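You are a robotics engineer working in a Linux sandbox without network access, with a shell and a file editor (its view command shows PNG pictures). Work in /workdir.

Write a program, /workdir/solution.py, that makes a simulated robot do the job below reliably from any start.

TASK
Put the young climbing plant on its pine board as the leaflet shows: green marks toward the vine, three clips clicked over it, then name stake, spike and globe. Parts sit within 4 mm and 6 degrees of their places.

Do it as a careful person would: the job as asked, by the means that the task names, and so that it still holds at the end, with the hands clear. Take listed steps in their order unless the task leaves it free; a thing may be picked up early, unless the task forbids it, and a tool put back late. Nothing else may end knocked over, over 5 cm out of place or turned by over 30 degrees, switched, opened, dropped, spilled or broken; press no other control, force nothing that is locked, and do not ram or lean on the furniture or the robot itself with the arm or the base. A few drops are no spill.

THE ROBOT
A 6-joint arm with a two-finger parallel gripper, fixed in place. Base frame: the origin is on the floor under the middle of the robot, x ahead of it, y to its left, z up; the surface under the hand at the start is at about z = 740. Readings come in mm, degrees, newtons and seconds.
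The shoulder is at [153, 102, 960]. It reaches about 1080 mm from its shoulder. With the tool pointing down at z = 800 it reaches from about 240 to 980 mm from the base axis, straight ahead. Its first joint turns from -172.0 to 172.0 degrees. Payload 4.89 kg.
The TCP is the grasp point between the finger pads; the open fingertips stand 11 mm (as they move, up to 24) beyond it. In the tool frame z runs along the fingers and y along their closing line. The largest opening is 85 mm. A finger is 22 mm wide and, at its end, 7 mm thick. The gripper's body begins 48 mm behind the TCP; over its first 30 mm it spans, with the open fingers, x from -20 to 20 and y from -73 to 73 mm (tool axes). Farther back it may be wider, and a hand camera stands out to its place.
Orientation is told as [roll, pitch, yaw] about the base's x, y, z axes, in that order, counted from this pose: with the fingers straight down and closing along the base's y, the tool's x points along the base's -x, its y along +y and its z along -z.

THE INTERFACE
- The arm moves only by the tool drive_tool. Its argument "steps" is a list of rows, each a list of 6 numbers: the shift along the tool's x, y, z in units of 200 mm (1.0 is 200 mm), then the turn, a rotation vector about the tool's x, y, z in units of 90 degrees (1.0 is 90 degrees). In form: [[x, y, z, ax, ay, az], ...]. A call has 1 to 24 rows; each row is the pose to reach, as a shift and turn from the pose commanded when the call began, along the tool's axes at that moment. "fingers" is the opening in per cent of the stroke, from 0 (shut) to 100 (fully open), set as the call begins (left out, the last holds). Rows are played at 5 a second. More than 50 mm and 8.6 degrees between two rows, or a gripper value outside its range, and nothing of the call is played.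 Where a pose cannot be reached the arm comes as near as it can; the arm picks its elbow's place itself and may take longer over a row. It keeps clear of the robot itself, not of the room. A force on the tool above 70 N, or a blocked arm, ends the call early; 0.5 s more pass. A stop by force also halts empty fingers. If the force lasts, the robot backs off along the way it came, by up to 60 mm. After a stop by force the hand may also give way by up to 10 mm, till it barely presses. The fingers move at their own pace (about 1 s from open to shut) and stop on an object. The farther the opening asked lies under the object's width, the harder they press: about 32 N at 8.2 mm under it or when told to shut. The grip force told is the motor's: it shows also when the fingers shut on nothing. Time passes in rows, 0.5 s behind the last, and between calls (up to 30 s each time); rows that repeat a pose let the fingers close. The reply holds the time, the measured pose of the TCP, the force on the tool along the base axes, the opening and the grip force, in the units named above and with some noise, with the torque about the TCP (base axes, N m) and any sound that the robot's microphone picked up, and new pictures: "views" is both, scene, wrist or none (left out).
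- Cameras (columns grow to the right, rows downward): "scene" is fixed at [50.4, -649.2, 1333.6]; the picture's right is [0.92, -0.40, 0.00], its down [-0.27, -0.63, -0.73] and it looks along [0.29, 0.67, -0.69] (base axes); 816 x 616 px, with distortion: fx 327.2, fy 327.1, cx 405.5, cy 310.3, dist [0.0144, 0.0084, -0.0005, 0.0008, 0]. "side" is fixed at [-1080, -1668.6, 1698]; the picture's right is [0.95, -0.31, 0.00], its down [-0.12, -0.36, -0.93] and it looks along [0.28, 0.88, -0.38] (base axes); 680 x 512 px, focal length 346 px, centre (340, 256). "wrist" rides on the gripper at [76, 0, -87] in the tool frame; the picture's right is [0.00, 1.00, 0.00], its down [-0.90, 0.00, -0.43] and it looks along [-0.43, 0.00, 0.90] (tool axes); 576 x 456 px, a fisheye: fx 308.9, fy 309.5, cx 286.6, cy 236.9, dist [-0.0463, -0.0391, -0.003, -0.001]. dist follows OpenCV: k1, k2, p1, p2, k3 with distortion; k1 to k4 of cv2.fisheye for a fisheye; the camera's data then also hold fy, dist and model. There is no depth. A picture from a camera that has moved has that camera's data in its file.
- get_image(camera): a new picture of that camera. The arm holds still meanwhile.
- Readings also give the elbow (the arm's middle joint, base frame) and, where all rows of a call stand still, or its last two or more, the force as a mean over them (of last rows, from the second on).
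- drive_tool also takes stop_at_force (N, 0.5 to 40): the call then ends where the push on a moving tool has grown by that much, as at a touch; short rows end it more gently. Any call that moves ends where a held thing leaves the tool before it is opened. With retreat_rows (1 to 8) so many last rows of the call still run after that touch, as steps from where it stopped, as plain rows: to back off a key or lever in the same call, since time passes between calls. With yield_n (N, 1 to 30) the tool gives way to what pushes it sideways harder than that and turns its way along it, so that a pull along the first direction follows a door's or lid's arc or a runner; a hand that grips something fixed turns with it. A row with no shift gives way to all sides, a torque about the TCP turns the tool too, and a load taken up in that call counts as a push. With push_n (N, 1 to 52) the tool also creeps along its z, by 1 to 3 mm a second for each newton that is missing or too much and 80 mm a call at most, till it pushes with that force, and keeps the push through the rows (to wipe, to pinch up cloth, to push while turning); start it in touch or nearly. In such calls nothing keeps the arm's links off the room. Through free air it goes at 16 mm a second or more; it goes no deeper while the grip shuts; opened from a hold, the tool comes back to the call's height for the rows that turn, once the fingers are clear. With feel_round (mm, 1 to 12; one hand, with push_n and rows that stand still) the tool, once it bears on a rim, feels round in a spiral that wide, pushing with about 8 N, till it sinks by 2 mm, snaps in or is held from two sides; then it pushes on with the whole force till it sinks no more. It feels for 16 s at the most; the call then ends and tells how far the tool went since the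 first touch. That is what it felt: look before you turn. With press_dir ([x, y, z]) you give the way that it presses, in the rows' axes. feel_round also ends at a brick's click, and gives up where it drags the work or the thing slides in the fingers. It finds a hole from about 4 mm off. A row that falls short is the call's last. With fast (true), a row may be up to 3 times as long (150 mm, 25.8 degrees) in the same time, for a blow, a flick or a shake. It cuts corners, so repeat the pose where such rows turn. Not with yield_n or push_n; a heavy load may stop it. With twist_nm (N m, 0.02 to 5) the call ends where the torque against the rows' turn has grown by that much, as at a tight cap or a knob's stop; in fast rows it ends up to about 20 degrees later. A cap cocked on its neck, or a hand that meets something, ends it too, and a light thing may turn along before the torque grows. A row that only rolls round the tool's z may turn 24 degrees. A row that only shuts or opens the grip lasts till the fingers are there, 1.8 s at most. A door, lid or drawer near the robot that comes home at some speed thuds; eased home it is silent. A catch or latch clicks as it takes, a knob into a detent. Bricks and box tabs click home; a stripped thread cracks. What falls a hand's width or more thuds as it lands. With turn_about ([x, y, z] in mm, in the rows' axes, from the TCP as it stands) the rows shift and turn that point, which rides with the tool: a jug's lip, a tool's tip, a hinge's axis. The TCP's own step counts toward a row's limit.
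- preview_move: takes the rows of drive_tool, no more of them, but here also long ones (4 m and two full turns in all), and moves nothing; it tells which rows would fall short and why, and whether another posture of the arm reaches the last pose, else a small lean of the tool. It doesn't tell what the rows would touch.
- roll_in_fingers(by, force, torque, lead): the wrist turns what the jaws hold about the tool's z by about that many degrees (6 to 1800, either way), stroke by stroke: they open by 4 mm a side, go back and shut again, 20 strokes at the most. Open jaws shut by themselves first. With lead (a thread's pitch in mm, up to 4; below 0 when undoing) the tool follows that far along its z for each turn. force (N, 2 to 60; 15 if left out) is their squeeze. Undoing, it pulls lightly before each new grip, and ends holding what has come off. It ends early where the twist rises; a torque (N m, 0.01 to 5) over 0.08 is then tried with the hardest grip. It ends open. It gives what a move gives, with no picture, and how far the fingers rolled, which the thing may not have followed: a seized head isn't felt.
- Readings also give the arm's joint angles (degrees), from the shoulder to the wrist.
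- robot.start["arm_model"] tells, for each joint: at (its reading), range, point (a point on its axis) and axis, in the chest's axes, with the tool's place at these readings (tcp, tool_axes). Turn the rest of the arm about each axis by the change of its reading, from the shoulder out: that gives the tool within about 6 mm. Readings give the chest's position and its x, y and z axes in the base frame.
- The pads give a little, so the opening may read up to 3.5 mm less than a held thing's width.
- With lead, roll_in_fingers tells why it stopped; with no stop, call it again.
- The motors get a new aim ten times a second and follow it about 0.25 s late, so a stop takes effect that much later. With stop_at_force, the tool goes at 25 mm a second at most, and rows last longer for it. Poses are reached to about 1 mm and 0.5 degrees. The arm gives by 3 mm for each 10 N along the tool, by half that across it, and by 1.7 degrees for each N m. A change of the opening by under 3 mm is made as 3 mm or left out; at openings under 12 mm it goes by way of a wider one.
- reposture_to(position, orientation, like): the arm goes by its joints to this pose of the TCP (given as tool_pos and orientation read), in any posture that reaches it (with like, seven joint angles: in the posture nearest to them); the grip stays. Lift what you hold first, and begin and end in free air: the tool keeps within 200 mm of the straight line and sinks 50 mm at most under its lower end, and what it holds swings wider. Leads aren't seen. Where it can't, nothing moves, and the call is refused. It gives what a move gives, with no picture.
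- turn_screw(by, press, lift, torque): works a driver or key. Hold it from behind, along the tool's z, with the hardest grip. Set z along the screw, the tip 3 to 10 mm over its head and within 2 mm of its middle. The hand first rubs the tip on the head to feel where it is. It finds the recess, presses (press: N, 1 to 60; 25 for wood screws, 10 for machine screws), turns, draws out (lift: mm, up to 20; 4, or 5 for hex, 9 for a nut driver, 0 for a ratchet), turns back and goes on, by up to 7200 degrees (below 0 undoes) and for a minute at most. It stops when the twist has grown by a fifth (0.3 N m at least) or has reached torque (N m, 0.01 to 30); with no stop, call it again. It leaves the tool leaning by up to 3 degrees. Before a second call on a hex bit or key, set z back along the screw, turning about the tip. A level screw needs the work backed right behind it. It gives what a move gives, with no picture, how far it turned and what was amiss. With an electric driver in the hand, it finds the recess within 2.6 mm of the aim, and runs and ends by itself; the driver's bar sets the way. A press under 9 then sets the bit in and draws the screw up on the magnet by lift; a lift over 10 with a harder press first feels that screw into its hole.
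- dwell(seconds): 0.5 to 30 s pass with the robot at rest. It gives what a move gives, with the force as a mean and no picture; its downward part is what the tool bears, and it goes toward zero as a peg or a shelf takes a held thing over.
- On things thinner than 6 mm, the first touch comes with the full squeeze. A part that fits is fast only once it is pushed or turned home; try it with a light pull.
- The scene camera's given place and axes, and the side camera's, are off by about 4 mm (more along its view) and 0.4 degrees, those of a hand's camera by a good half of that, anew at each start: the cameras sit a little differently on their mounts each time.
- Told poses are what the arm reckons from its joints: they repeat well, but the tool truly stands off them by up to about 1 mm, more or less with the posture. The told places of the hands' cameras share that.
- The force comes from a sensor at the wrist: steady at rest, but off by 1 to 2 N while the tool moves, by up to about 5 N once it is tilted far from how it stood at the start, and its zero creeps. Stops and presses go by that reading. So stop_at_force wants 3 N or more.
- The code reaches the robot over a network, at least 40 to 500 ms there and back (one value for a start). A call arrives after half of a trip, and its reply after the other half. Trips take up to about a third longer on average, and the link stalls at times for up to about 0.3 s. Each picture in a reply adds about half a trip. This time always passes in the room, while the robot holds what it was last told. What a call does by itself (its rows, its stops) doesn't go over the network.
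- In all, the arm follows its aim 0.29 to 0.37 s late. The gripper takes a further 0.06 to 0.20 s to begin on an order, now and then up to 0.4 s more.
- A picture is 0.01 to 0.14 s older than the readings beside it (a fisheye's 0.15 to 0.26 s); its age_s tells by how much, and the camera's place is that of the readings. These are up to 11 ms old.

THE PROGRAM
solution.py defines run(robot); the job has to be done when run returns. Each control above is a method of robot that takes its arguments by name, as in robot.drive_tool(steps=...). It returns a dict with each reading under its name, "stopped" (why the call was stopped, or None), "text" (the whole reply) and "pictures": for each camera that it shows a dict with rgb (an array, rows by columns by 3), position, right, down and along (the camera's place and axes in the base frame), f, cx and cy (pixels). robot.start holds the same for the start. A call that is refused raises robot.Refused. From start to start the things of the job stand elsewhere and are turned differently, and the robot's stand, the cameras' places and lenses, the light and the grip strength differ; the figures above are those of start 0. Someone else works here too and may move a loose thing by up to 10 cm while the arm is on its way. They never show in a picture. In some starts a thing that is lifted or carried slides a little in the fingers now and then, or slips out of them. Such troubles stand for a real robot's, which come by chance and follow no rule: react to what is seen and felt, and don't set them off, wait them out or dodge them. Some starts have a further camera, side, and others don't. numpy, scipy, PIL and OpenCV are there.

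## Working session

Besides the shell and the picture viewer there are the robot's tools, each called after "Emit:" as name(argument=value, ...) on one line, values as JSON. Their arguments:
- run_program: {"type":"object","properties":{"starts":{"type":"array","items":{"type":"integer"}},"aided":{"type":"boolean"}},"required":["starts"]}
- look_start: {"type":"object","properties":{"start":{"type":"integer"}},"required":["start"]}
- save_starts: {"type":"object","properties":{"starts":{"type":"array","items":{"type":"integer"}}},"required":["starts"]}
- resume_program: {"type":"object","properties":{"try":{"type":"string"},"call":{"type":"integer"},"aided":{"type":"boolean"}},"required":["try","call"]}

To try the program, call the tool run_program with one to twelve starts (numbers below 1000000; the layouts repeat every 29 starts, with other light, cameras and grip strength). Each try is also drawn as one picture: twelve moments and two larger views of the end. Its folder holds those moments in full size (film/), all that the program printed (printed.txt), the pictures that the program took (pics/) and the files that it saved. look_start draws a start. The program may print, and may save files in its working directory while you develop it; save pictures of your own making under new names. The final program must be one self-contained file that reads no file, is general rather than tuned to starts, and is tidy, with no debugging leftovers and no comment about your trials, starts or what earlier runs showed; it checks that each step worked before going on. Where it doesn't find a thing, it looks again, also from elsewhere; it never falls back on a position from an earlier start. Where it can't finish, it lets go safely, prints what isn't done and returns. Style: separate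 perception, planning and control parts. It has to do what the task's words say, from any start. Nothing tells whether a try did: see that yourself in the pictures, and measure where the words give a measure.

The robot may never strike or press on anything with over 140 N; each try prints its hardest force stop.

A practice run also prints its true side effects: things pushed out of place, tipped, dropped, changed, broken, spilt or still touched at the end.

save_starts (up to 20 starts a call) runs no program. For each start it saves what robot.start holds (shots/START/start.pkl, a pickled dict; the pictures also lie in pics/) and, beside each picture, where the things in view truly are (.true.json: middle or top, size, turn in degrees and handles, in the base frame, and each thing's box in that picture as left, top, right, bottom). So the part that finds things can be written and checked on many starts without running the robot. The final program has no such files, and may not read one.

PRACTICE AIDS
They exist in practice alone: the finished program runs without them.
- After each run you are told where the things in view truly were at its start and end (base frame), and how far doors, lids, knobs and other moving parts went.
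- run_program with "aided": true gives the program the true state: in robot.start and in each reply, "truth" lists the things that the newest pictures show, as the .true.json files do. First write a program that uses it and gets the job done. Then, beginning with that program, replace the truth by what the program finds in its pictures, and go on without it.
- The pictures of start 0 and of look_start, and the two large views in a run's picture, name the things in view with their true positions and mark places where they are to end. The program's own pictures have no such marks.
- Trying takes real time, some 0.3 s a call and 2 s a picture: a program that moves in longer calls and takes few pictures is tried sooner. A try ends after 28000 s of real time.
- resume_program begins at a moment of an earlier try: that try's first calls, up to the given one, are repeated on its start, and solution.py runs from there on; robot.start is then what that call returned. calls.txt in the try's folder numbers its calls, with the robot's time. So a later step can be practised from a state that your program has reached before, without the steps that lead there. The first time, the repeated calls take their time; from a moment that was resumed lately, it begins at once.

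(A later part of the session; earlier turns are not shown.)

```bash
cd /workdir; cat src/37_scene* src/40_arm*
```

```text
# ======================================================================================
# Perception: what is believed of the parts
# ======================================================================================

# The share of a part's edges that a picture has to show.
CONVINCING = {"pot": 0.5, "board": 0.45, "plant": 0.42, "clip": 0.55, "stake": 0.4, "spike": 0.55, "globe": 0.55}
# How far a part in the pot may stray along and about its own axes.
PLAY = {"board": (1.0, 1.0, 0.5, 1.0, 1.0, 2.5), "plant": (1.0, 1.0, 2.0, 1.0, 0.3, 4.0), "clip": (2.5, 1.5, 1.5, 3, 3, 5),
        "stake": (0.7, 0.7, 2.5, 1.0, 1.0, 3.0), "spike": (1.0, 1.0, 3.0, 2, 2, 0.01), "globe": (1.5, 1.5, 3.0, 3, 3, 0.01)}


def convincing(name, sighting):
    """Whether the newest view of a sighting bears it out."""
    return sighting.counts[-1] >= 12 and sighting.shares[-1] >= CONVINCING[kind_of(name)]


def unspun(pose):
    """The pose of a round part without the turn about its own axis, which can't be seen."""
    yaw = bearing(pose.R[:, 2])
    return Pose(pose.p, rot_z(yaw) @ rot_y(pose.tilt) @ rot_z(-yaw if pose.tilt < 30 else 0))


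class Scene:
    """The believed poses of the mat and the parts, and of the part in the hand."""

    def __init__(self):
        self.mat = None
        self.poses = {}
        self.potted = []
        self.held, self.hold = None, None

    @property
    def loose(self):
        return {name: pose for name, pose in self.poses.items() if name not in self.potted}

    def screens(self, name=None):
        """The things that may hide a part."""
        things = [(SHAPES[kind_of(other)], pose) for other, pose in self.poses.items() if other != name]
        return things + [(SHAPES["holders"], self.mat)]

    def in_sight(self, name, eye, target):
        return not any(shape.hides(pose.local(eye), pose.local([target]))[0] for shape, pose in self.screens(name))

    def centre(self, name):
        return self.poses[name](SHAPES[kind_of(name)].centre)

    def place(self, name, pose):
        """Notes a part's pose; the pot takes along what stands in it."""
        if name == "pot":
            for other in self.potted:
                self.poses[other] = pose @ self.poses["pot"].inverse() @ self.poses[other]
        self.poses[name] = unspun(pose) if name in ROUND else pose

    def swap(self, one, other):
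        self.poses[one], self.poses[other] = self.poses[other], self.poses[one]

    def lifted(self, name, hold):
        self.held, self.hold = name, hold
        self.forget(name)

    def released(self, pose, potted=False):
        """Notes where the held part was let go; None where that is unknown."""
        if pose is not None:
            self.place(self.held, pose)
        self.potted += [self.held] * potted
        self.held, self.hold = None, None

    def forget(self, name):
        del self.poses[name]
        self.potted = [other for other in self.potted if other != name]

    def fit_mat(self, views, slack):
        freedom = (15, 15, 0.01, 0.01, 0.01, 2)
        self.mat = fit_shape(SHAPES["mat"], views, self.mat, freedom, self.screens(), slack).pose

    def shows(self, name, view):
        """The share of a part's edges that a view shows at its believed pose; 0 where it is hardly in view."""
        matches = Matches(view, SHAPES[kind_of(name)], self.poses[name], self.screens(name), 3)
        return matches.share() if matches.count >= 15 else 0.0

    def fit(self, name, views, guess, freedom, slack=4.0, frame=None, calibrate=False):
        return fit_shape(SHAPES[kind_of(name)], views, guess, freedom, self.screens(name), slack, frame, calibrate)

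    def fit_resting(self, name, views, guess, slack=5.0, calibrate=False):
        """Fits a part that rests on the bench, level if that explains the views, else at any slant."""
        kind = kind_of(name)
        pivot = Pose(guess.p if guess.tilt < 30 else guess(SHAPES[kind].centre))
        beside = (np.abs(self.mat.local(pivot.p)[:2]) - MAT_HALF).max()
        if guess.tilt > 30 or kind == "stake":
            best = self.fit(name, views, guess, (6, 6, 1.0, 3, 3, 8), slack, pivot)
        else:
            height = MAT_TOP - MAT_THICK * (beside > 0) + RESTS[kind][0][0].p[2]
            level = Pose.upright(*guess.p[:2], height, guess.yaw)
            best = self.fit(name, views, level, (8, 8, 0.4, 0.1, 0.1, 8), slack, Pose(level.p), calibrate)
        on_edge = kind == "clip" and beside > -25
        if not calibrate and (best.share < 0.65 or on_edge):
            for start in (guess, best.pose):
                other = self.fit(name, views, start, (8, 8, 4, 10, 10, 8) if kind != "board" else (8, 8, 6, 2, 2, 8), slack, pivot)
                best = other if other.share > best.share + (0.03 if on_edge else 0.12) else best
        return best

    def track(self, name, views, slack=5.0):
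        """Refits a part near its believed pose. False where the newest view doesn't show it there."""
        guess = self.poses[name]
        if name in self.potted:
            sighting = self.fit(name, views, guess, PLAY[kind_of(name)], slack)
        else:
            sighting = self.fit_resting(name, views, guess, slack)
        if convincing(name, sighting):
            self.place(name, sighting.pose)
        return convincing(name, sighting)

    def find(self, name, views, near=None):
        """Searches the whole bench, or the surroundings of a point, for a part."""
        kind = kind_of(name)
        middle, half = ((35, 0), (225, 560)) if near is None else (self.mat.local(near)[:2], (170, 170))
        reach = SHAPES[kind].reach
        chart = Chart(views, self.mat, middle, np.add(half, 0 if near is None else reach), 2.5)
        guesses = [(score, guess) for score, guess in chart.guesses(kind, 8 if kind == "clip" else 3) if score > 0.25]
        if kind == "stake":
            guesses.insert(0, (0.6, self.mat @ STAKE_IN_HOLDER))
        if name == "pot" and self.potted:
            guesses += [(score, Pose(guess.p, self.poses["pot"].R)) for score, guess in guesses]
        best = (0.0, None)
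        for score, guess in guesses:
            if score + 1 > best[0] and not self._taken(name, guess):
                sighting = self.fit_resting(name, views, guess, 7.0)
                if sighting.count >= 15 and sighting.share >= CONVINCING[kind] and not self._taken(name, sighting.pose):
                    best = max(best, (score + sighting.share, sighting.pose), key=lambda option: option[0])
            if best[0] > 1.5:
                break
        if best[1] is not None:
            self.place(name, best[1])
        return best[1] is not None

    def _taken(self, name, pose):
        """Whether another part is already known to be there."""
        centre = pose(SHAPES[kind_of(name)].centre)
        return any(np.linalg.norm(self.centre(other) - centre) < 18 for other in self.poses if other != name)

    def follow(self, view, but=None):
        """Looks for the loose parts that are no longer where this view should show them."""
        for name in [name for name in self.loose if name != but]:
            matches = Matches(view, SHAPES[kind_of(name)], self.poses[name], self.screens(name), 3)
            near = np.linalg.norm(self.centre(name) - view.pose.p) < 450
            if near and matches.count >= 25 and matches.share() < 0.3 and not self.track(name, [view]):
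                self.find(name, [view], self.centre(name))

    def weigh(self, view):
        """Refits the part in the hand, which may have slid. False where the view doesn't show it there."""
        shape, guess = SHAPES[kind_of(self.held)], view.tool @ self.hold
        frame = view.tool @ Pose((0, 0, 14))
        best = fit_shape(shape, [view], guess, np.ones(6), slack=0.0)
        near = fit_shape(shape, [view], guess, (1.0, 0.3, 1.0, 0.7, 1.0, 0.7), slack=2.5, frame=frame)
        best = near if near.share > best.share + 0.04 else best
        if best.share < 0.75:
            floor = best.share + 0.15
            for tilt in (0, -8, 8):
                start = frame.nudged((0, 0, 0, 0, tilt, 0)) @ frame.inverse() @ guess
                other = fit_shape(shape, [view], start, (8, 0.6, 8, 2, 12, 2), slack=9.0, frame=frame)
                best = other if other.share > max(floor, best.share) else best
        if convincing(self.held, best):
            self.hold = view.tool.inverse() @ best.pose
        view.screens.append((shape, view.tool @ self.hold))
        return convincing(self.held, best)


# ======================================================================================
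# Planning: the arm's kinematics and the hand's shape
# ======================================================================================

class Kinematics:
    """Closed-form kinematics of the arm in its elbow-up posture."""

    UPPER, FORE, SIDE, WRIST, TOOL = 425.0, 392.1, 134.0, 100.0, 242.1
    LOW = np.array([-160.0, -80.0, 9.0, -55.0, 10.0, -170.0])
    HIGH = np.array([160.0, 100.0, 161.0, 268.0, 162.0, 170.0])
    RADII = np.array([85.0, 65.0, 50.0, 46.0, 46.0, 45.0])

    def __init__(self, start):
        self.hub = np.array(start["chest position"], float) + start["arm_model"]["point"][0]

    def joints(self, pose):
        """The joint angles for a pose of the TCP, or None where it is out of reach."""
        along = pose.R[:, 2]
        wrist = pose.p - self.TOOL * along - self.hub
        if flat(wrist) < self.SIDE + 40:
            return None
        q1 = bearing(wrist) - math.degrees(math.asin(self.SIDE / flat(wrist)))
        out, left = heading(q1), heading(q1 + 90)
        q5 = math.degrees(math.acos(np.clip(along @ left, -1, 1)))
        pitch = math.atan2(-(along @ out), -along[2])
        r = wrist @ out - self.WRIST * math.cos(pitch)
        h = wrist[2] + self.WRIST * math.sin(pitch)
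        cosine = (r * r + h * h - self.UPPER ** 2 - self.FORE ** 2) / (2 * self.UPPER * self.FORE)
        if abs(cosine) > 1:
            return None
        q3 = math.acos(cosine)
        q2 = math.atan2(r, h) - math.atan2(self.FORE * math.sin(q3), self.UPPER + self.FORE * cosine)
        pivot = out * math.cos(pitch) - Z * math.sin(pitch)
        q6 = math.atan2(pose.R[:, 1] @ pivot, -(pose.R[:, 0] @ pivot))
        q = np.array([q1, math.degrees(q2), math.degrees(q3), math.degrees(q2 + q3 - pitch), q5, math.degrees(q6)])
        return q if np.all(q >= self.LOW) and np.all(q <= self.HIGH) else None

    def _chain(self, q):
        out, left = heading(q[0]), heading(q[0] + 90)
        q2, q3, q4, q5 = np.radians(q[1:5])
        elbow = self.hub + self.UPPER * (out * math.sin(q2) + Z * math.cos(q2))
        fore = elbow + self.FORE * (out * math.sin(q2 + q3) + Z * math.cos(q2 + q3))
        pitch = q2 + q3 - q4
        pivot = out * math.cos(pitch) - Z * math.sin(pitch)
        along = -math.sin(q5) * (out * math.sin(pitch) + Z * math.cos(pitch)) + math.cos(q5) * left
        return left, elbow, fore, pivot, along, fore + self.SIDE * left + self.WRIST * pivot

    def pose(self, q):
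        _, _, _, pivot, along, wrist = self._chain(q)
        side = pivot[[1, 2, 0]] * along[[2, 0, 1]] - pivot[[2, 0, 1]] * along[[1, 2, 0]]
        return Pose(wrist + self.TOOL * along, np.array([-pivot, side, along]).T @ rot_z(q[5]))

    def links(self, q):
        """Capsules round the links: base, upper arm, forearm and the three of the wrist."""
        left, elbow, fore, pivot, along, wrist = self._chain(q)
        knuckle = fore + self.SIDE * left
        return Capsules([(self.hub - 260 * Z, self.hub + 20 * Z), (self.hub + 138 * left, elbow + 138 * left),
                         (elbow + 7 * left, fore + 7 * left), (fore - 15 * left, knuckle),
                         (knuckle - 25 * pivot, wrist), (wrist - 25 * along, wrist + 75 * along)], self.RADII)


class Capsules:
    """Line segments, each with a radius."""

    def __init__(self, ends, radii):
        self.ends, self.radii = np.array(ends), radii
        self.starts, self.runs = self.ends[:, 0], self.ends[:, 1] - self.ends[:, 0]
        self.squares = np.sum(self.runs ** 2, axis=1)

    def gaps(self, points):
        """How far each point lies outside each capsule."""
        along = points @ self.runs.T - np.sum(self.starts * self.runs, axis=1)
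        share = np.minimum(np.maximum(along / self.squares, 0), 1)
        direct = np.sum(points ** 2, axis=1)[:, None] - 2 * points @ self.starts.T + np.sum(self.starts ** 2, axis=1)
        return np.sqrt(np.abs(direct - share * (2 * along - share * self.squares))) - self.radii


class Prism:
    """A convex outline in a plane of the tool frame, drawn out to both sides of that plane."""

    def __init__(self, outline, across, half):
        outline = cv2.convexHull(np.array(outline, np.float32))[:, 0].astype(float)
        plane = [axis for axis in range(3) if axis != across]
        edges = np.roll(outline, -1, axis=0) - outline
        normals = unit(np.column_stack([edges[:, 1], -edges[:, 0]]))
        self.normals = np.zeros((len(outline), 3))
        self.normals[:, plane] = normals
        self.offsets = np.sum(normals * outline, axis=1)
        self.across, self.half = across, half
        self.corners = np.zeros((2, len(outline), 3))
        self.corners[:, :, plane] = outline
        self.corners[:, :, across] = [[-half], [half]]
        self.corners = self.corners.reshape(-1, 3)


def round_bar(a, b, radius):
    """The outline of a flat link with round ends."""
    turn = np.radians(np.arange(0, 360, 45) + 22.5)
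    ring = 1.04 * radius * np.column_stack([np.cos(turn), np.sin(turn)])
    return np.vstack([ring + a, ring + b])


class Hand:
    """The gripper and its camera as convex pieces in the tool frame, for one opening."""

    _known = {}

    def __init__(self, opening):
        half = opening / 2
        swing = math.asin((half - 5.7) / 57.5)
        self.tip = self.tip_at(opening)
        knuckle = np.array([half + 7.5, self.tip - 44.5])
        outer = knuckle + (18.0, -6.5)
        drive = math.radians(39.8 - 7.4) - swing
        crank = np.array([30.6 + 31.8 * math.cos(drive), -83.5 + 31.8 * math.sin(drive)])
        pad = [(half, self.tip), (half + 8, self.tip), (half + 14, self.tip - 7),
               (half + 14, self.tip - 38), (half, self.tip - 38)]
        finger = [(np.vstack([round_bar(knuckle, outer, 6.5), [(half + 8, self.tip - 16), (half + 14, self.tip - 16)]]), 13.5),
                  (round_bar(knuckle, (13.2, -77.5), 6.5), 19.5),
                  (round_bar(outer, crank, 7.0), 13.5),
                  (round_bar(crank, (30.6, -83.5), 7.0), 9.0)]
        self.pads = [Prism(np.array(pad) * (side, 1), 0, 11.0) for side in (-1, 1)]
        self.rest = [Prism(outline * (side, 1), 0, width) for outline, width in finger for side in (-1, 1)]
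        self.rest += [Prism([(-20, -50), (20, -50), (43, -78), (43, -100), (-43, -100), (-43, -78)], 0, 20.0),
                      Prism([(-20, -72), (20, -72), (38, -100), (38, -150), (-38, -150), (-38, -100)], 1, 27.0),
                      Prism([(-20, -72), (20, -72), (38, -100), (38, -150), (-38, -150), (-38, -100)], 0, 27.0),
                      Prism([(-57, -79), (-28, -79), (-28, -126), (-57, -126)], 1, 20.0),
                      Prism([(64, -95), (89, -81), (100, -104), (75, -118)], 1, 16.0),
                      Prism([(36, -117), (72, -101), (76, -111), (36, -128)], 1, 7.0)]
        self.camera = self.rest[-2]
        pieces = self.pads + self.rest
        self.normals = np.vstack([piece.normals for piece in pieces])
        self.offsets = np.concatenate([piece.offsets for piece in pieces])
        self.first = np.cumsum([0] + [len(piece.offsets) for piece in pieces[:-1]])
        self.across, self.halves = [piece.across for piece in pieces], np.array([piece.half for piece in pieces])
        self.pad_corners = np.vstack([piece.corners for piece in self.pads])
        self.corners = np.vstack([piece.corners for piece in pieces])
        self.tips = skin([piece.corners for piece in self.pads], 5.0)
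        self.in_view = [piece.corners for piece in self.pads + self.rest[:-2]]

    def shape(self):
        return Shape(coloured("hand", self.in_view))

    @staticmethod
    def tip_at(opening):
        """How far the fingertips stand beyond the TCP."""
        return -33.2 + math.sqrt(57.5 ** 2 - (opening / 2 - 5.7) ** 2)

    @classmethod
    def at(cls, opening):
        key = int(round(np.clip(opening, 0, 85)))
        if key not in cls._known:
            cls._known[key] = cls(key)
        return cls._known[key]

    def distance(self, points):
        """How far points lie outside the hand, never overrated."""
        beside = np.maximum.reduceat(self.normals @ points.T - self.offsets[:, None], self.first)
        above = np.abs(points.T[self.across]) - self.halves[:, None]
        return np.where((beside > 0) & (above > 0), np.sqrt(beside ** 2 + above ** 2), np.maximum(beside, above)).min(axis=0)
```

```bash
cd /workdir; cat src/45_world* src/60_control*
```

```text
# ======================================================================================
# Planning: obstacles and paths
# ======================================================================================

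STAND = (Blob(box_points((-95, -215, 780), (135, 120, 780), 25.0), 22.0)
         .joined(Blob(spaced([(-88, -177, 800), (-88, -177, 1540)], 25.0), 32.0))
         .joined(Blob(box_points((-60, -230, 1530), (20, -150, 1530), 40.0), 70.0)))
BLIND_FLOOR = 1110.0
UNSEEN_FLOORS = {"plant": BLIND_FLOOR, "pot": 890.0, "globe": 855.0, "spike": 840.0}


class Planner:
    """Knows the obstacles, measures the room round the arm and finds paths."""

    FAR = 60.0

    def __init__(self, kinematics):
        self.kin = kinematics
        self.things = {"stand": STAND}
        self.floor = BLIND_FLOOR
        self.mat = None
        self.load = None
        self.random = np.random.default_rng(0)

    def learn(self, scene):
        """Takes its obstacles and its load from the scene; keeps high while a tall part is unaccounted for."""
        self.mat = scene.mat
        self.things = {name: BLOBS[kind_of(name)].placed(pose) for name, pose in scene.poses.items()}
        self.things["stand"] = STAND
        if scene.mat is not None:
            self.things.update({f"holder {k}": blob.placed(scene.mat) for k, blob in enumerate(HOLDER_BLOBS)})
        self.load = scene.held and BLOBS[kind_of(scene.held)].placed(scene.hold)
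        known = set(scene.poses) | {scene.held}
        self.floor = max([MAT_TOP] + [floor for name, floor in UNSEEN_FLOORS.items() if name not in known])

    def supposing(self, load=None, **things):
        """A planner with another load, and with things added or, where given as None, taken away."""
        other = copy.copy(self)
        other.load = load
        other.things = {name: blob for name, blob in {**self.things, **things}.items() if blob is not None}
        return other

    def room(self, pose, opening, ignore=(), q=None, plenty=FAR):
        """The least gap, up to `plenty`, between arm, hand or load and the rest; hand and load may touch what is ignored."""
        q = self.kin.joints(pose) if q is None else q
        if q is None:
            return -math.inf
        hand, links = Hand.at(opening), self.kin.links(q)
        corners = pose(hand.corners)
        load = self.load and self.load.placed(pose)
        least = min(self._room_from_self(links, corners, load, plenty),
                    (links.ends[2:, :, 2].min(axis=1) - links.radii[2:]).min() - self.floor,
                    self._room_from_back(links.ends[2:].reshape(-1, 3)) - 50,
                    self._room_from_back(np.vstack([corners, load.points]) if load else corners))
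        if "floor" not in ignore:
            least = min(least, corners[len(hand.pad_corners):, 2].min() - self.floor, self._height(pose(hand.tips)),
                        self._height(load.points) if load else least)
        middle = pose((15, 0, -70))
        centres = np.array([thing.centre for thing in self.things.values()])
        reaches = np.array([thing.reach for thing in self.things.values()])
        from_arm = links.gaps(centres)[:, 1:].min(axis=1) - reaches
        from_hand = np.linalg.norm(centres - middle, axis=1) - reaches - 115
        from_load = np.linalg.norm(centres - load.centre, axis=1) - reaches - load.reach if load else reaches + self.FAR
        for (name, thing), *bounds in zip(self.things.items(), from_arm, from_hand, from_load):
            if bounds[0] < least:
                least = thing.least(lambda points: links.gaps(points)[:, 1:].min(axis=1), least)
            if bounds[1] < least and name not in ignore:
                least = thing.least(lambda points: hand.distance(pose.local(points)), least)
            if bounds[2] < least and name not in ignore:
                least = load.least(thing.distance, least)
        return least

    def _height(self, points):
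        """How far the lowest of some points is above the mat, or above the bench beside it."""
        if self.floor > MAT_TOP or points[:, 2].min() > MAT_TOP + self.FAR:
            return points[:, 2].min() - self.floor
        local = self.mat.local(points)
        return (local[:, 2] + np.clip((np.abs(local[:, :2]) - MAT_HALF).max(axis=1) - 2, 0, MAT_THICK)).min()

    def _room_from_back(self, points):
        """The gap to the strip behind the mat, where the leaflet stands, and to the wall and its shelf."""
        if self.mat is None:
            return math.inf
        depth, _, height = self.mat.local(points).T
        leaflet = np.maximum(0.81 * (200 - depth) + 0.58 * height, height - 280)
        shelf = np.maximum(250 - depth, 700 - height)
        return min(leaflet.min(), shelf.min(), 440 - depth.max())

    @staticmethod
    def _room_from_self(links, corners, load, plenty):
        """The gap from hand, wrist and load to the base and the long links."""
        gaps = [links.gaps(corners)[:, :3].min(), links.gaps(links.ends[4:].reshape(-1, 3))[:, :2].min() - 46]
        if load:
            gaps.append(load.least(lambda points: links.gaps(points)[:, :5].min(axis=1), plenty))
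        return min(min(gaps) + 10, plenty)

    def room_along(self, poses, opening, ignore=(), enough=-math.inf):
        """The least room on straight lines through the poses; gives up once it is under `enough`."""
        least = self.FAR
        for a, b in zip(poses, poses[1:]):
            shift, turn = a.gap_to(b)
            count = max(1, math.ceil(shift / 6), math.ceil(turn / 3))
            for k in range(count + 1):
                least = self.room(a.toward(b, k / count), opening, ignore, plenty=least)
                if least < enough:
                    return least
        return least

    def path(self, start, goal, opening, margin=22.0):
        """Poses from start to goal that keep clear of everything, each with its room, or None."""
        qa, qb = self.kin.joints(start), self.kin.joints(goal)
        if qa is None or qb is None:
            return None
        ends = [(pose, self.room(pose, opening)) for pose in (start, goal)]

        def clear(q):
            pose = self.kin.pose(q)
            wanted = min([margin] + [0.8 * room - 1 + 0.1 * np.linalg.norm(pose.p - end.p) for end, room in ends])
            return pose.R[2, 2] < 0.3 and self.room(pose, opening, q=q, plenty=wanted) >= wanted

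        def free(a, b):
            count = self._steps(a, b, 14.0)
            order = sorted(range(1, count + 1), key=lambda k: -(k & -k))
            return all(clear(a + (b - a) * k / count) for k in order)

        corners = [qa, qb] if free(qa, qb) else self._detour(qa, qb, clear, free)
        if corners is None:
            return None
        dense = []
        for a, b in zip(corners, corners[1:]):
            count = self._steps(a, b, 5.0)
            dense += [a + (b - a) * k / count for k in range(1, count + 1)]
        return self._paced(start, dense, opening)

    def _steps(self, a, b, length):
        sweep = np.abs(b - a) @ (13.0, 12.0, 9.0, 5.0, 4.5, 2.0)
        shift, turn = self.kin.pose(a).gap_to(self.kin.pose(b))
        return max(1, math.ceil(max(0.35 * sweep, shift + 2.5 * turn) / length))

    def _detour(self, qa, qb, clear, free):
        """Grows a tree from each end till they meet, then cuts corners."""
        trees = [[(qa, None)], [(qb, None)]]
        weights = np.array([3.0, 3.0, 2.0, 1.0, 1.0, 0.5])

        def trace(tree, index):
            return [] if index is None else trace(tree, tree[index][1]) + [tree[index][0]]

        for attempt in range(1500):
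            spread = np.array([12.0, 14.0, 16.0, 20.0, 20.0, 20.0]) * (0.4 + attempt / 250)
            side = attempt % 2
            share = self.random.random() ** 2
            q = qa + (qb - qa) * (1 - share if side else share) + spread * self.random.normal(size=6)
            if np.any(q < self.kin.LOW) or np.any(q > self.kin.HIGH) or not clear(q):
                continue
            links = []
            for tree in trees:
                nearest = sorted(range(len(tree)), key=lambda k: np.linalg.norm((tree[k][0] - q) * weights))
                links.append(next((k for k in nearest[:2] if free(tree[k][0], q)), None))
            if None not in links:
                corners = trace(trees[0], links[0]) + [q] + trace(trees[1], links[1])[::-1]
                return self._shortened(corners, free)
            for tree, link in zip(trees, links):
                if link is not None:
                    tree.append((q, link))
        return None

    @staticmethod
    def _shortened(corners, free):
        for _ in range(3):
            k = 1
            while k < len(corners) - 1:
                before, after = corners[k - 1], corners[k + 1]
                pulled = 0.6 * corners[k] + 0.2 * (before + after)
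                if free(before, after):
                    del corners[k]
                    continue
                if free(before, pulled) and free(pulled, after):
                    corners[k] = pulled
                k += 1
        return corners

    def _paced(self, start, dense, opening):
        """Thins a dense path out to rows: long ones in the open, short ones near things."""
        rows, last, previous, pace = [], start, None, 1.0
        for k, q in enumerate(dense):
            pose = self.kin.pose(q)
            if k % 3 == 0:
                pace = max(self.room(pose, opening, q=q, plenty=45) / 45, 0.3)
            shift, turn = last.gap_to(pose)
            if previous is not None and (shift > 45 * pace or turn > 8 * pace):
                rows.append(previous)
                last = previous
            previous = pose
        return rows + [previous]


# ======================================================================================
# Control: moving the arm and the fingers
# ======================================================================================

class Trouble(Exception):
    """A step did not work out."""


class Dropped(Trouble):
    """What the fingers held has left them."""


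class Moved(Trouble):
    """The pot is no longer where it was."""


class Arm:
    """Drives the robot by poses in the base frame and keeps its latest readings."""

    def __init__(self, robot):
        self.robot = robot
        self.reply = robot.start
        self.aim = self.pose
        self.sounds = []
        self.held_width = None

    @property
    def pose(self):
        turn = Rotation.from_euler("xyz", self.reply["orientation"], degrees=True).as_matrix()
        return Pose(self.reply["tool_pos"], turn @ TOOL_DOWN)

    @property
    def opening(self):
        return float(self.reply["grip_width"])

    def _note(self, reply):
        self.reply = {**self.reply, **reply}
        self.sounds += [line[6:].strip() for line in reply["text"].splitlines() if line.startswith("heard:")]

    def _check_grip(self):
        if self.held_width is not None and self.opening < self.held_width - 3:
            self.held_width = None
            raise Dropped("it slipped out of the fingers")

    def picture(self):
        self._note(self.robot.get_image(camera="wrist"))
        self._check_grip()
        return self.reply["pictures"]["wrist"]

    def play(self, poses, **options):
        """Plays poses as rows. False where the call was stopped or fell short."""
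        for first in range(0, len(poses), 24):
            part = poses[first:first + 24]
            rows = [np.r_[self.aim.local(pose.p) / 200, vec_of(self.aim.R.T @ pose.R) / 90].tolist() for pose in part]
            self._note(self.robot.drive_tool(steps=rows, **options))
            shift, turn = self.pose.gap_to(part[-1])
            arrived = not self.reply["stopped"] and shift < 8 and turn < 4
            self.aim = part[-1] if arrived else self.pose
            self._check_grip()
            if not arrived:
                return False
        return True

    def line(self, goal, step=20.0, **options):
        """A straight move in rows of at most `step`."""
        shift, turn = self.aim.gap_to(goal)
        count = max(1, math.ceil(shift / step), math.ceil(turn / min(7.5, step / 2)))
        return self.play([self.aim.toward(goal, (k + 1) / count) for k in range(count)] + [goal], **options)

    def settle(self, goal, step=15.0):
        """A straight move through free air that ends with the readings on the goal."""
        for _ in range(3):
            if not self.line(goal, step):
                raise Trouble("the arm was held up")
            self.aim = self.pose
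            shift, turn = self.aim.gap_to(goal)
            if shift < 0.35 and turn < 0.2:
                break

    def grip(self, opening):
        self.play([self.aim] * 4, fingers=float(np.clip(opening / 0.85, 0, 100)))
        return self.opening

    def release(self, opening):
        self.held_width = None
        self.grip(opening)
```

```bash
cd /workdir; cat src/50_plans*
```

```text
# ======================================================================================
# Planning: grasps, ways into the pot, and viewpoints
# ======================================================================================

CAMERA_PLACE, CAMERA_AIM = np.array([76.0, 0.0, -87.0]), unit([-0.43, 0.0, 0.903])


class Grasp:
    """The tool's pose in a part's frame, the openings that go with it, and where the approach begins."""

    def __init__(self, point, over, axes, width, spread, shut=0.0, approach=None, give=2.5):
        self.pose = Pose(point, axes).backed(Hand.tip_at(width) - over)
        self.width, self.spread, self.shut, self.give = width, spread, shut, give
        self.standoff = self.pose.backed(62) if approach is None else self.pose.shifted(approach)


def stake_grasp(yaw, lean):
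    """The stake by the edges of its plate."""
    width = 46 * math.cos(math.radians(yaw))
    return Grasp((0, 0, 77), 7, tool_axes(yaw, lean), width, 59, width - 6)


def tab_grasp(lean, roll=0.0):
    """The clip by its tab, the pads as deep as the bench and the clip's shoulders allow."""
    sine, cosine = math.sin(math.radians(abs(lean))), math.cos(math.radians(lean))
    height = -5.7 + 11 * sine
    if lean > 0:
        back = min(11 * cosine, (7 - height) * cosine / sine)
    else:
        back = 11 * cosine + 12.7 * sine / cosine
    return Grasp((-7.8 - back, 0, height), 0, tool_axes(0, lean, roll), 12.0, 26)


def span_grasp(one, other, lean, roll):
    """The clip between two opposite points of its outline."""
    one, other = np.append(one, 0.0), np.append(other, 0.0)
    yaw, width = bearing(other - one) - 90, flat(other - one)
    ahead = np.sign(lean) * (11 * math.cos(math.radians(lean)) - 3) * heading(yaw)
    height = -5.0 + 11 * math.sin(math.radians(abs(lean)))
    return Grasp((one + other) / 2 + ahead + height * Z, 0, tool_axes(yaw, lean, roll), width, width + 12, 25, give=width - 29)


GRASPS = {
    "board": [Grasp((depth, 0, level), over, tool_axes(0, 45), 29.9, 50, approach=approach)
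              for depth, level, over in ((0, 170, 9.5), (0, 185, 9.5), (-2.5, 175, 0)) for approach in (None, (-55, 0, 0))],
    "plant": [Grasp((22, 0, 66.5), 5.2, tool_axes(0, lean), 6.0, 24, approach=approach)
              for approach in ((-60, 0, 40), (-38, 0, 30)) for lean in (45, 38, 30)],
    "clip": [tab_grasp(lean) for lean in (45, 38, 52, 30)],
    "stake": [stake_grasp(yaw, lean) for yaw in (0, 10, -10) for lean in (55, 45, 65)],
    "spike": [Grasp((0, 0, 72), over, tool_axes(0, lean), 29.4, 48, 24) for over in (7, 4) for lean in (45, 35)],
    "globe": [Grasp((0, 0, 72), 10, tool_axes(0, lean), 47.6, 66, 43) for lean in (62, 70, 52)],
}
# Grasps that only serve to move a part to a place where it can be taken properly, the surest first.
CLIP_DIAGONALS = [((x, -side * y), (21, side * 16.6)) for x, y in ((-2.5, 16.6), (-21, 6)) for side in (1, -1)]
SHIFTING_GRASPS = {
    "clip": ([span_grasp((5, -16.6), (5, 16.6), lean, roll) for lean in (0, 20, -20, 40, -40, 52, -52) for roll in (0, 180)]
             + [tab_grasp(lean, roll) for lean in (0, 20, -20, 35, 50) for roll in (0, 180)]
             + [span_grasp(*ends, lean, roll) for lean in (0, 20, -20, 40, -40, 52, -52) for ends in CLIP_DIAGONALS for roll in (0, 180)]),
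    "spike": [Grasp((0, 0, 67), 7, tool_axes(0, lean, roll), 29.4, 48, 24) for lean in (45, 70, 20, 95, 0, 120) for roll in (0, 180)],
    "globe": [Grasp((0, 0, 72), 10, tool_axes(0, lean, roll), 47.6, 66, 43) for lean in (62, 35, 85, 10, 110, 135) for roll in (0, 180)],
}
# How else a part may be taken to stand: round ones turned at will, the stake tipped within the play of its holder.
STANCES = {name: [Pose(R=rot_z(spin)) for spin in range(0, 360, 15)] for name in ROUND}
STANCES["stake"] = [Pose((0, 0, 12), rot_x(bank)) @ Pose((0, 0, -12)) for bank in (0, -6, 6)]


def at(x, y, z, pitch=0.0):
    return Pose((x, y, z), rot_y(pitch))


def slanted(x, y, yaw):
    """A clip's pose beside its seat, from where the tip of its left arm is on the board."""
    return Pose((x - CLIP_HOME, y, 0), rot_z(yaw)) @ Pose((-21, 13.3, 0))


class Entry:
    """A part's way to its seat, as poses in the seat's frame, and the hand's way out."""

    def __init__(self, outside, inside, release, retreat=None, push=4.5):
        self.outside, self.inside, self.release, self.retreat, self.push = outside, inside, release, retreat, push

    def way_out(self, tool, seat):
        return tool.backed(62) if self.retreat is None else tool.shifted(seat.R @ self.retreat)


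ENTRIES = {
    "board": Entry([at(0, 0, 125), at(0, 0, 88)], [at(0, 0, 70), at(0, 0, -4)], 50),
    "plant": Entry([at(-50, 0, 85), at(-2, 0, 58)], [at(-1, 0, 15), at(0, 0, -3)], 20),
    "clip": Entry([slanted(-48, -13.3, 0), slanted(-20, -13.3, 0)],
                  [slanted(*step) for step in ((-12, -15.5, 12), (-3.2, -15.5, 12), (-3.2, -11.5, 12), (-3.2, -11.5, 6),
                                               (-3.2, -11.8, 0), (0, -13.3, 0), (6.7, -13.3, 0), (10, -13.3, 0))],
                  26, (-45, 0, 0)),
    "stake": Entry([at(-35, 0, 62), at(0, 0, 59), at(0, 0, 40)], [at(0, 0, 26), at(-1.6, 0, 12, -1.6), at(-1.6, 0, -4, -2.0)], 53),
    "spike": Entry([at(-35, 0, 82), at(0, 0, 79), at(0, 0, 60)], [at(0, 0, 40), at(0, 0, 13)], 38),
    "globe": Entry([at(-45, 0, 73), at(-25, 0, 46, -12), at(0, 0, 43, -12)], [at(1, 0, 30, -10), at(0, 0, 24), at(0, 0, -4)], 56),
}
STOWING = Entry([at(-30, 0, 65), at(0, 0, 42)], [at(0, 0, 20), at(0, 0, -8)], 58)
HOLDER_SEATS = {"spike": Pose((40, -190, 4)), "globe": Pose((40, -291, 4))}


class Pinch:
    """The tool's pose, in a clip's frame, in which the fingers span the clip's tab and the board's back."""

    def __init__(self, offset, axes, width, standoff):
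        self.pose, self.width = Pose(np.add(offset, (-21, 0, 0)), tool_axes(*axes)), width
        self.spread, self.standoff = width + 10, self.pose.backed(standoff)


PINCHES = {"clip 1": Pinch((30.2, 7.2, 6.3), (-124, 56.5, -33.5), 52.2, 80),
           "clip 2": Pinch((29.3, 7.8, 0.8), (-116, 91, 22), 53.4, 55),
           "clip 3": Pinch((30.2, 2.9, 3.2), (-127.5, 73, -26), 53.8, 80)}


def seat_of(name, poses):
    """Where a part belongs, given the pot and what is in it so far."""
    pot = poses["pot"]
    if name in CLIPS:
        return poses["board"] @ Pose((CLIP_HOME, 0, NOTCHES[CLIPS.index(name)]))
    if name in ROUND:
        seat = Pose(poses["spike"](GLOBE_IN_SPIKE.p) if name == "globe" else pot(SPIKE_IN_POT.p), pot.R)
        return seat @ Pose(R=rot_z(-21))
    return pot @ {"board": BOARD_IN_POT, "plant": PLANT_IN_POT, "stake": STAKE_IN_POT}[name]


def misfit(name, poses):
    """How far a part is from its place, and by how much it is turned."""
    error = seat_of(name, poses).inverse() @ poses[name]
    return float(np.linalg.norm(error.p)), error.tilt if name in ROUND else Pose().gap_to(error)[1]


def pinch_pose(name, poses):
    """The tool's pose for squeezing a clip that sits loosely in its notch."""
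    seat = seat_of(name, poses)
    tab = seat.local(poses[name]((-21, 0, 0))) + (21, 0, 0)
    return seat @ Pose(np.clip(tab, (-4, -1, -2), (0, 1, 1))) @ PINCHES[name].pose


def finished(pot):
    """The poses of all parts once the job is done."""
    poses = {"pot": pot}
    for name in PARTS[1:]:
        poses[name] = seat_of(name, poses)
    return poses


def entry_room(planner, name, seat, grasp):
    """The arm's room while it seats a part; the hand's place among the potted parts is known to be free."""
    entry = ENTRIES[kind_of(name)]
    tools = [seat @ pose @ grasp.pose for pose in entry.outside + entry.inside[-1:]]
    tools.append(entry.way_out(tools[-1], seat))
    return min(planner.room(tool, entry.release, PARTS, plenty=25) for tool in tools)


def assembly_room(planner, pot):
    """The arm's least room over the whole job for a pose of the pot."""
    poses = finished(pot)
    built = planner.supposing(**{name: BLOBS[name].placed(poses[name]) for name in PARTS[:3]})
    least = math.inf
    for name in PARTS[1:]:
        least = min(least, entry_room(built, name, poses[name], GRASPS[kind_of(name)][0]))
        if name in PINCHES:
            pinch = PINCHES[name]
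            least = min([least] + [built.room(poses[name] @ pose, pinch.spread, PARTS, plenty=25)
                                   for pose in (pinch.pose, pinch.standoff)])
        if least < 0:
            break
    return least


def best_pot_yaw(planner, pot):
    """The heading of the pot that lies deepest within those at which the whole job can be reached, and its merit."""
    yaws = bearing(pot.p) + np.arange(56, 132, 3.0)
    rooms = np.clip([assembly_room(planner, Pose.upright(*pot.p, yaw)) for yaw in yaws], -10, 25)
    merit = np.convolve(np.pad(rooms, 3, constant_values=-10), np.array([1, 2, 3, 4, 3, 2, 1]) / 16, "valid")
    best = np.argmax(merit - np.abs(wrap(yaws - pot.yaw)) / 50)
    return float(yaws[best]), float(min(merit[best], rooms[best]))


def best_pot_pose(planner, pot):
    """A pose of the pot at which the whole job can be reached, shifted from the present one only where need be."""
    others = planner.supposing(BLOBS["pot"], pot=None)
    inward = heading(bearing(pot.p)) * np.sign(730 - flat(pot.p))
    best = (-math.inf, pot)
    for shift in [0 * Z] + [reach * rot_z(swing) @ inward for reach in (35, 70, 105) for swing in (0, 45, -45)]:
        way = [BLOBS["pot"].placed(pot.shifted(share * shift)).points for share in (0.5, 1)]
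        on_mat = np.all(np.abs(planner.mat.local(pot.p + shift)[:2]) < np.subtract(MAT_HALF, 55))
        if not shift.any() or on_mat and min(thing.distance(np.vstack(way)).min() for thing in others.things.values()) > 6:
            yaw, merit = best_pot_yaw(planner, pot.shifted(shift))
            best = max(best, (merit, Pose.upright(*pot.p + shift, yaw)), key=lambda option: option[0])
            if merit > 5:
                break
    return best[1]


RIM_SPREAD = 28.0
ROOMY = 6.0
LIFTS = (30.0, 45.0, 60.0, 75.0)


def rim_stroke(planner, pot, goal):
    """Tool poses that move the pot by its rim, as far toward a goal as one stroke can."""
    shift, turn = pot.gap_to(goal)
    count = max(2, math.ceil(turn / 4), math.ceil(shift / 6))
    stations = [pot.toward(goal, k / count) for k in range(count + 1)]
    best = ((1, 0), None)
    for side, first in itertools.product((90, -90), range(0, 360, 15)):
        grasp = Pose(R=rot_z(first)) @ Pose((75, 0, 136), tool_axes(side))
        stroke, least, roll = [], math.inf, None
        for k in range(count + 1):
            tool = stations[k] @ grasp
            q = planner.kin.joints(tool)
            if q is None or roll is not None and abs(q[5] - roll) > 30:
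                break
            if k % 3 == 0 or k == count:
                room = min(planner.room(pose, RIM_SPREAD, ["pot"]) for pose in (tool, tool.backed(55)))
                if room < 20:
                    break
                least = min(least, room)
            stroke, roll = stroke + [tool], q[5]
        best = max(best, ((len(stroke), least), stroke), key=lambda option: option[0])
    return best[1]


def upward_of(name, part):
    """The way in which a part comes out of what it stands in."""
    return part.R[:, 2] if name in ("stake", "plant") and part.tilt < 30 else Z


def pick_room(planner, name, part, grasp, ignore=()):
    """The room while the hand closes in on a part and lifts it; the fingertips may come close to the bench."""
    tool, others = part @ grasp.pose, planner.supposing(**{name: None})
    if tool.R[2, 2] > 0.1 or any(others.room(tool, opening, ignore, plenty=1) < 0.2 for opening in (grasp.width, grasp.spread)):
        return -math.inf
    way = [part @ grasp.standoff, tool, tool.shifted(LIFTS[0] * upward_of(name, part))]
    camera = tool(Hand.at(grasp.spread).camera.corners)[:, 2].min() - MAT_TOP
    return min(camera, others.room_along(way, grasp.spread, ["floor", *ignore], enough=1.0))


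def lift_of(planner, tool, upward, opening):
    """The pose over a grasp in which the loaded hand has most room."""
    poses = [tool.shifted(height * upward) for height in LIFTS]
    rooms = [planner.room(pose, opening, plenty=45) for pose in poses]
    return poses[int(np.argmax([room if min(rooms[:k + 1]) > min(rooms[0], 3) - 1 else -1e9 for k, room in enumerate(rooms)]))]


def pick_options(planner, name, part, grasps, ignore=()):
    """Ways to take a part, best first: its stance, the grasp, and the room that they leave."""
    options = []
    for rank, grasp in enumerate(grasps):
        if sum(room > 8 for *_, room in options) >= 4:
            break
        for stance in STANCES.get(name, [Pose()]):
            room = pick_room(planner, name, part @ stance, grasp, ignore)
            if room > 2.0:
                q = planner.kin.joints(part @ stance @ grasp.standoff)
                ease = min(np.minimum(q - planner.kin.LOW, planner.kin.HIGH - q).min(), 30)
                merit = min(room, 12) + ease / 15 - abs(q[5]) / 120 - 6 * rank / max(len(grasps), 10) - 0.4 * stance.tilt
                options.append((merit, stance, grasp, room))
    return [option[1:] for option in sorted(options, key=lambda option: -option[0])]


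def best_room(options):
    return options[0][2] if options else -math.inf


def shifting_options(planner, name, part, ignore=()):
    return pick_options(planner, name, part, SHIFTING_GRASPS.get(kind_of(name), []), ignore)


def part_to_shift(planner, name, loose, room):
    """Which of the loose parts to move so that one of them can be taken with more than the present room, if any."""
    own = best_room(shifting_options(planner, name, loose[name]))
    if own >= ROOMY:
        return name
    grasps = GRASPS[kind_of(name)] + SHIFTING_GRASPS.get(kind_of(name), [])
    others = sorted((other for other in loose if other != name), key=lambda other: flat(loose[other].p - loose[name].p))
    for other in [other for other in others if kind_of(other) in SHIFTING_GRASPS][:3]:
        freed = best_room(pick_options(planner.supposing(**{other: None}), name, loose[name], grasps))
        if min(freed, best_room(shifting_options(planner, other, loose[other]))) > max(room, own) + 2:
            return other
    return name if own > room + 1 else None


def once_planted(planner, pot):
    """A planner for the time when board and plant stand in the pot."""
    poses = finished(pot)
    return planner.supposing(**{name: BLOBS[name].placed(poses[name]) for name in ("board", "plant")})


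def free_spots(planner, pot, name, hold):
    """Poses on the mat where a held part can be laid down and later taken properly, or else at least more easily."""
    kind, now, later = kind_of(name), planner.supposing(), once_planted(planner, pot)
    rest, needed = RESTS[kind][-1][0], SHAPES[kind].reach + 15
    spots = planner.mat(box_points((-125, -385, 0), (125, 385, 0), 32.0))
    clear = np.min([thing.distance(spots + 7 * Z) for world in (now, later) for thing in world.things.values()], axis=0)
    order = np.argsort(np.abs(np.hypot(*spots.T[:2]) - 600) / 8 - np.minimum(clear, needed + 45))
    for grasp, wanted in ((GRASPS[kind][0], 14), (GRASPS[kind][0], 8), (SHIFTING_GRASPS[kind][0], 8)):
        for index in order[clear[order] > needed]:
            for turn in (0, 30, -30, 60, -60, 90, -90, 135, -135, 180):
                spot = Pose.upright(*spots[index], bearing(spots[index]) + turn) @ rest
                tool = spot @ hold.inverse()
                if (all(now.room(pose, 56, ["floor"], plenty=wanted) >= wanted for pose in (tool, tool.shifted(50 * Z)))
                        and pick_room(later, name, spot, grasp) > wanted):
                    yield spot
                    break


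def holder_seats(planner, name, hold):
    """Poses in which a held spike or globe can be stood in its holder."""
    seat = planner.mat @ HOLDER_SEATS[name]
    for turn in (0, 20, -20, 45, -45, 70, -70, 110, -110, 180):
        spun = Pose.upright(*seat.p, bearing(seat.p) + turn)
        tools = [spun @ pose @ hold.inverse() for pose in STOWING.outside + [Pose()]]
        if planner.room_along(tools + [tools[-1].backed(62)], STOWING.release, enough=6) > 6:
            yield spun


def viewpoints(planner, target, distance, yaw, lean, opening):
    """Free tool poses from which the camera faces a point, the nearest to the wished one first."""
    changes = itertools.product((1.0, 1.2, 1.45, 1.8), (0, 20, -20, 45, -45), (0, 12, 24, 36, 50, -15))
    for scale, swing, tilt in sorted(changes, key=lambda c: 70 * (c[0] - 1) + 0.5 * abs(c[1]) + abs(c[2])):
        axes = tool_axes(yaw + swing, lean + tilt)
        pose = Pose(target - axes @ (scale * distance * CAMERA_AIM + CAMERA_PLACE), axes)
        if planner.room(pose, opening, plenty=21) > 20:
            yield pose
```

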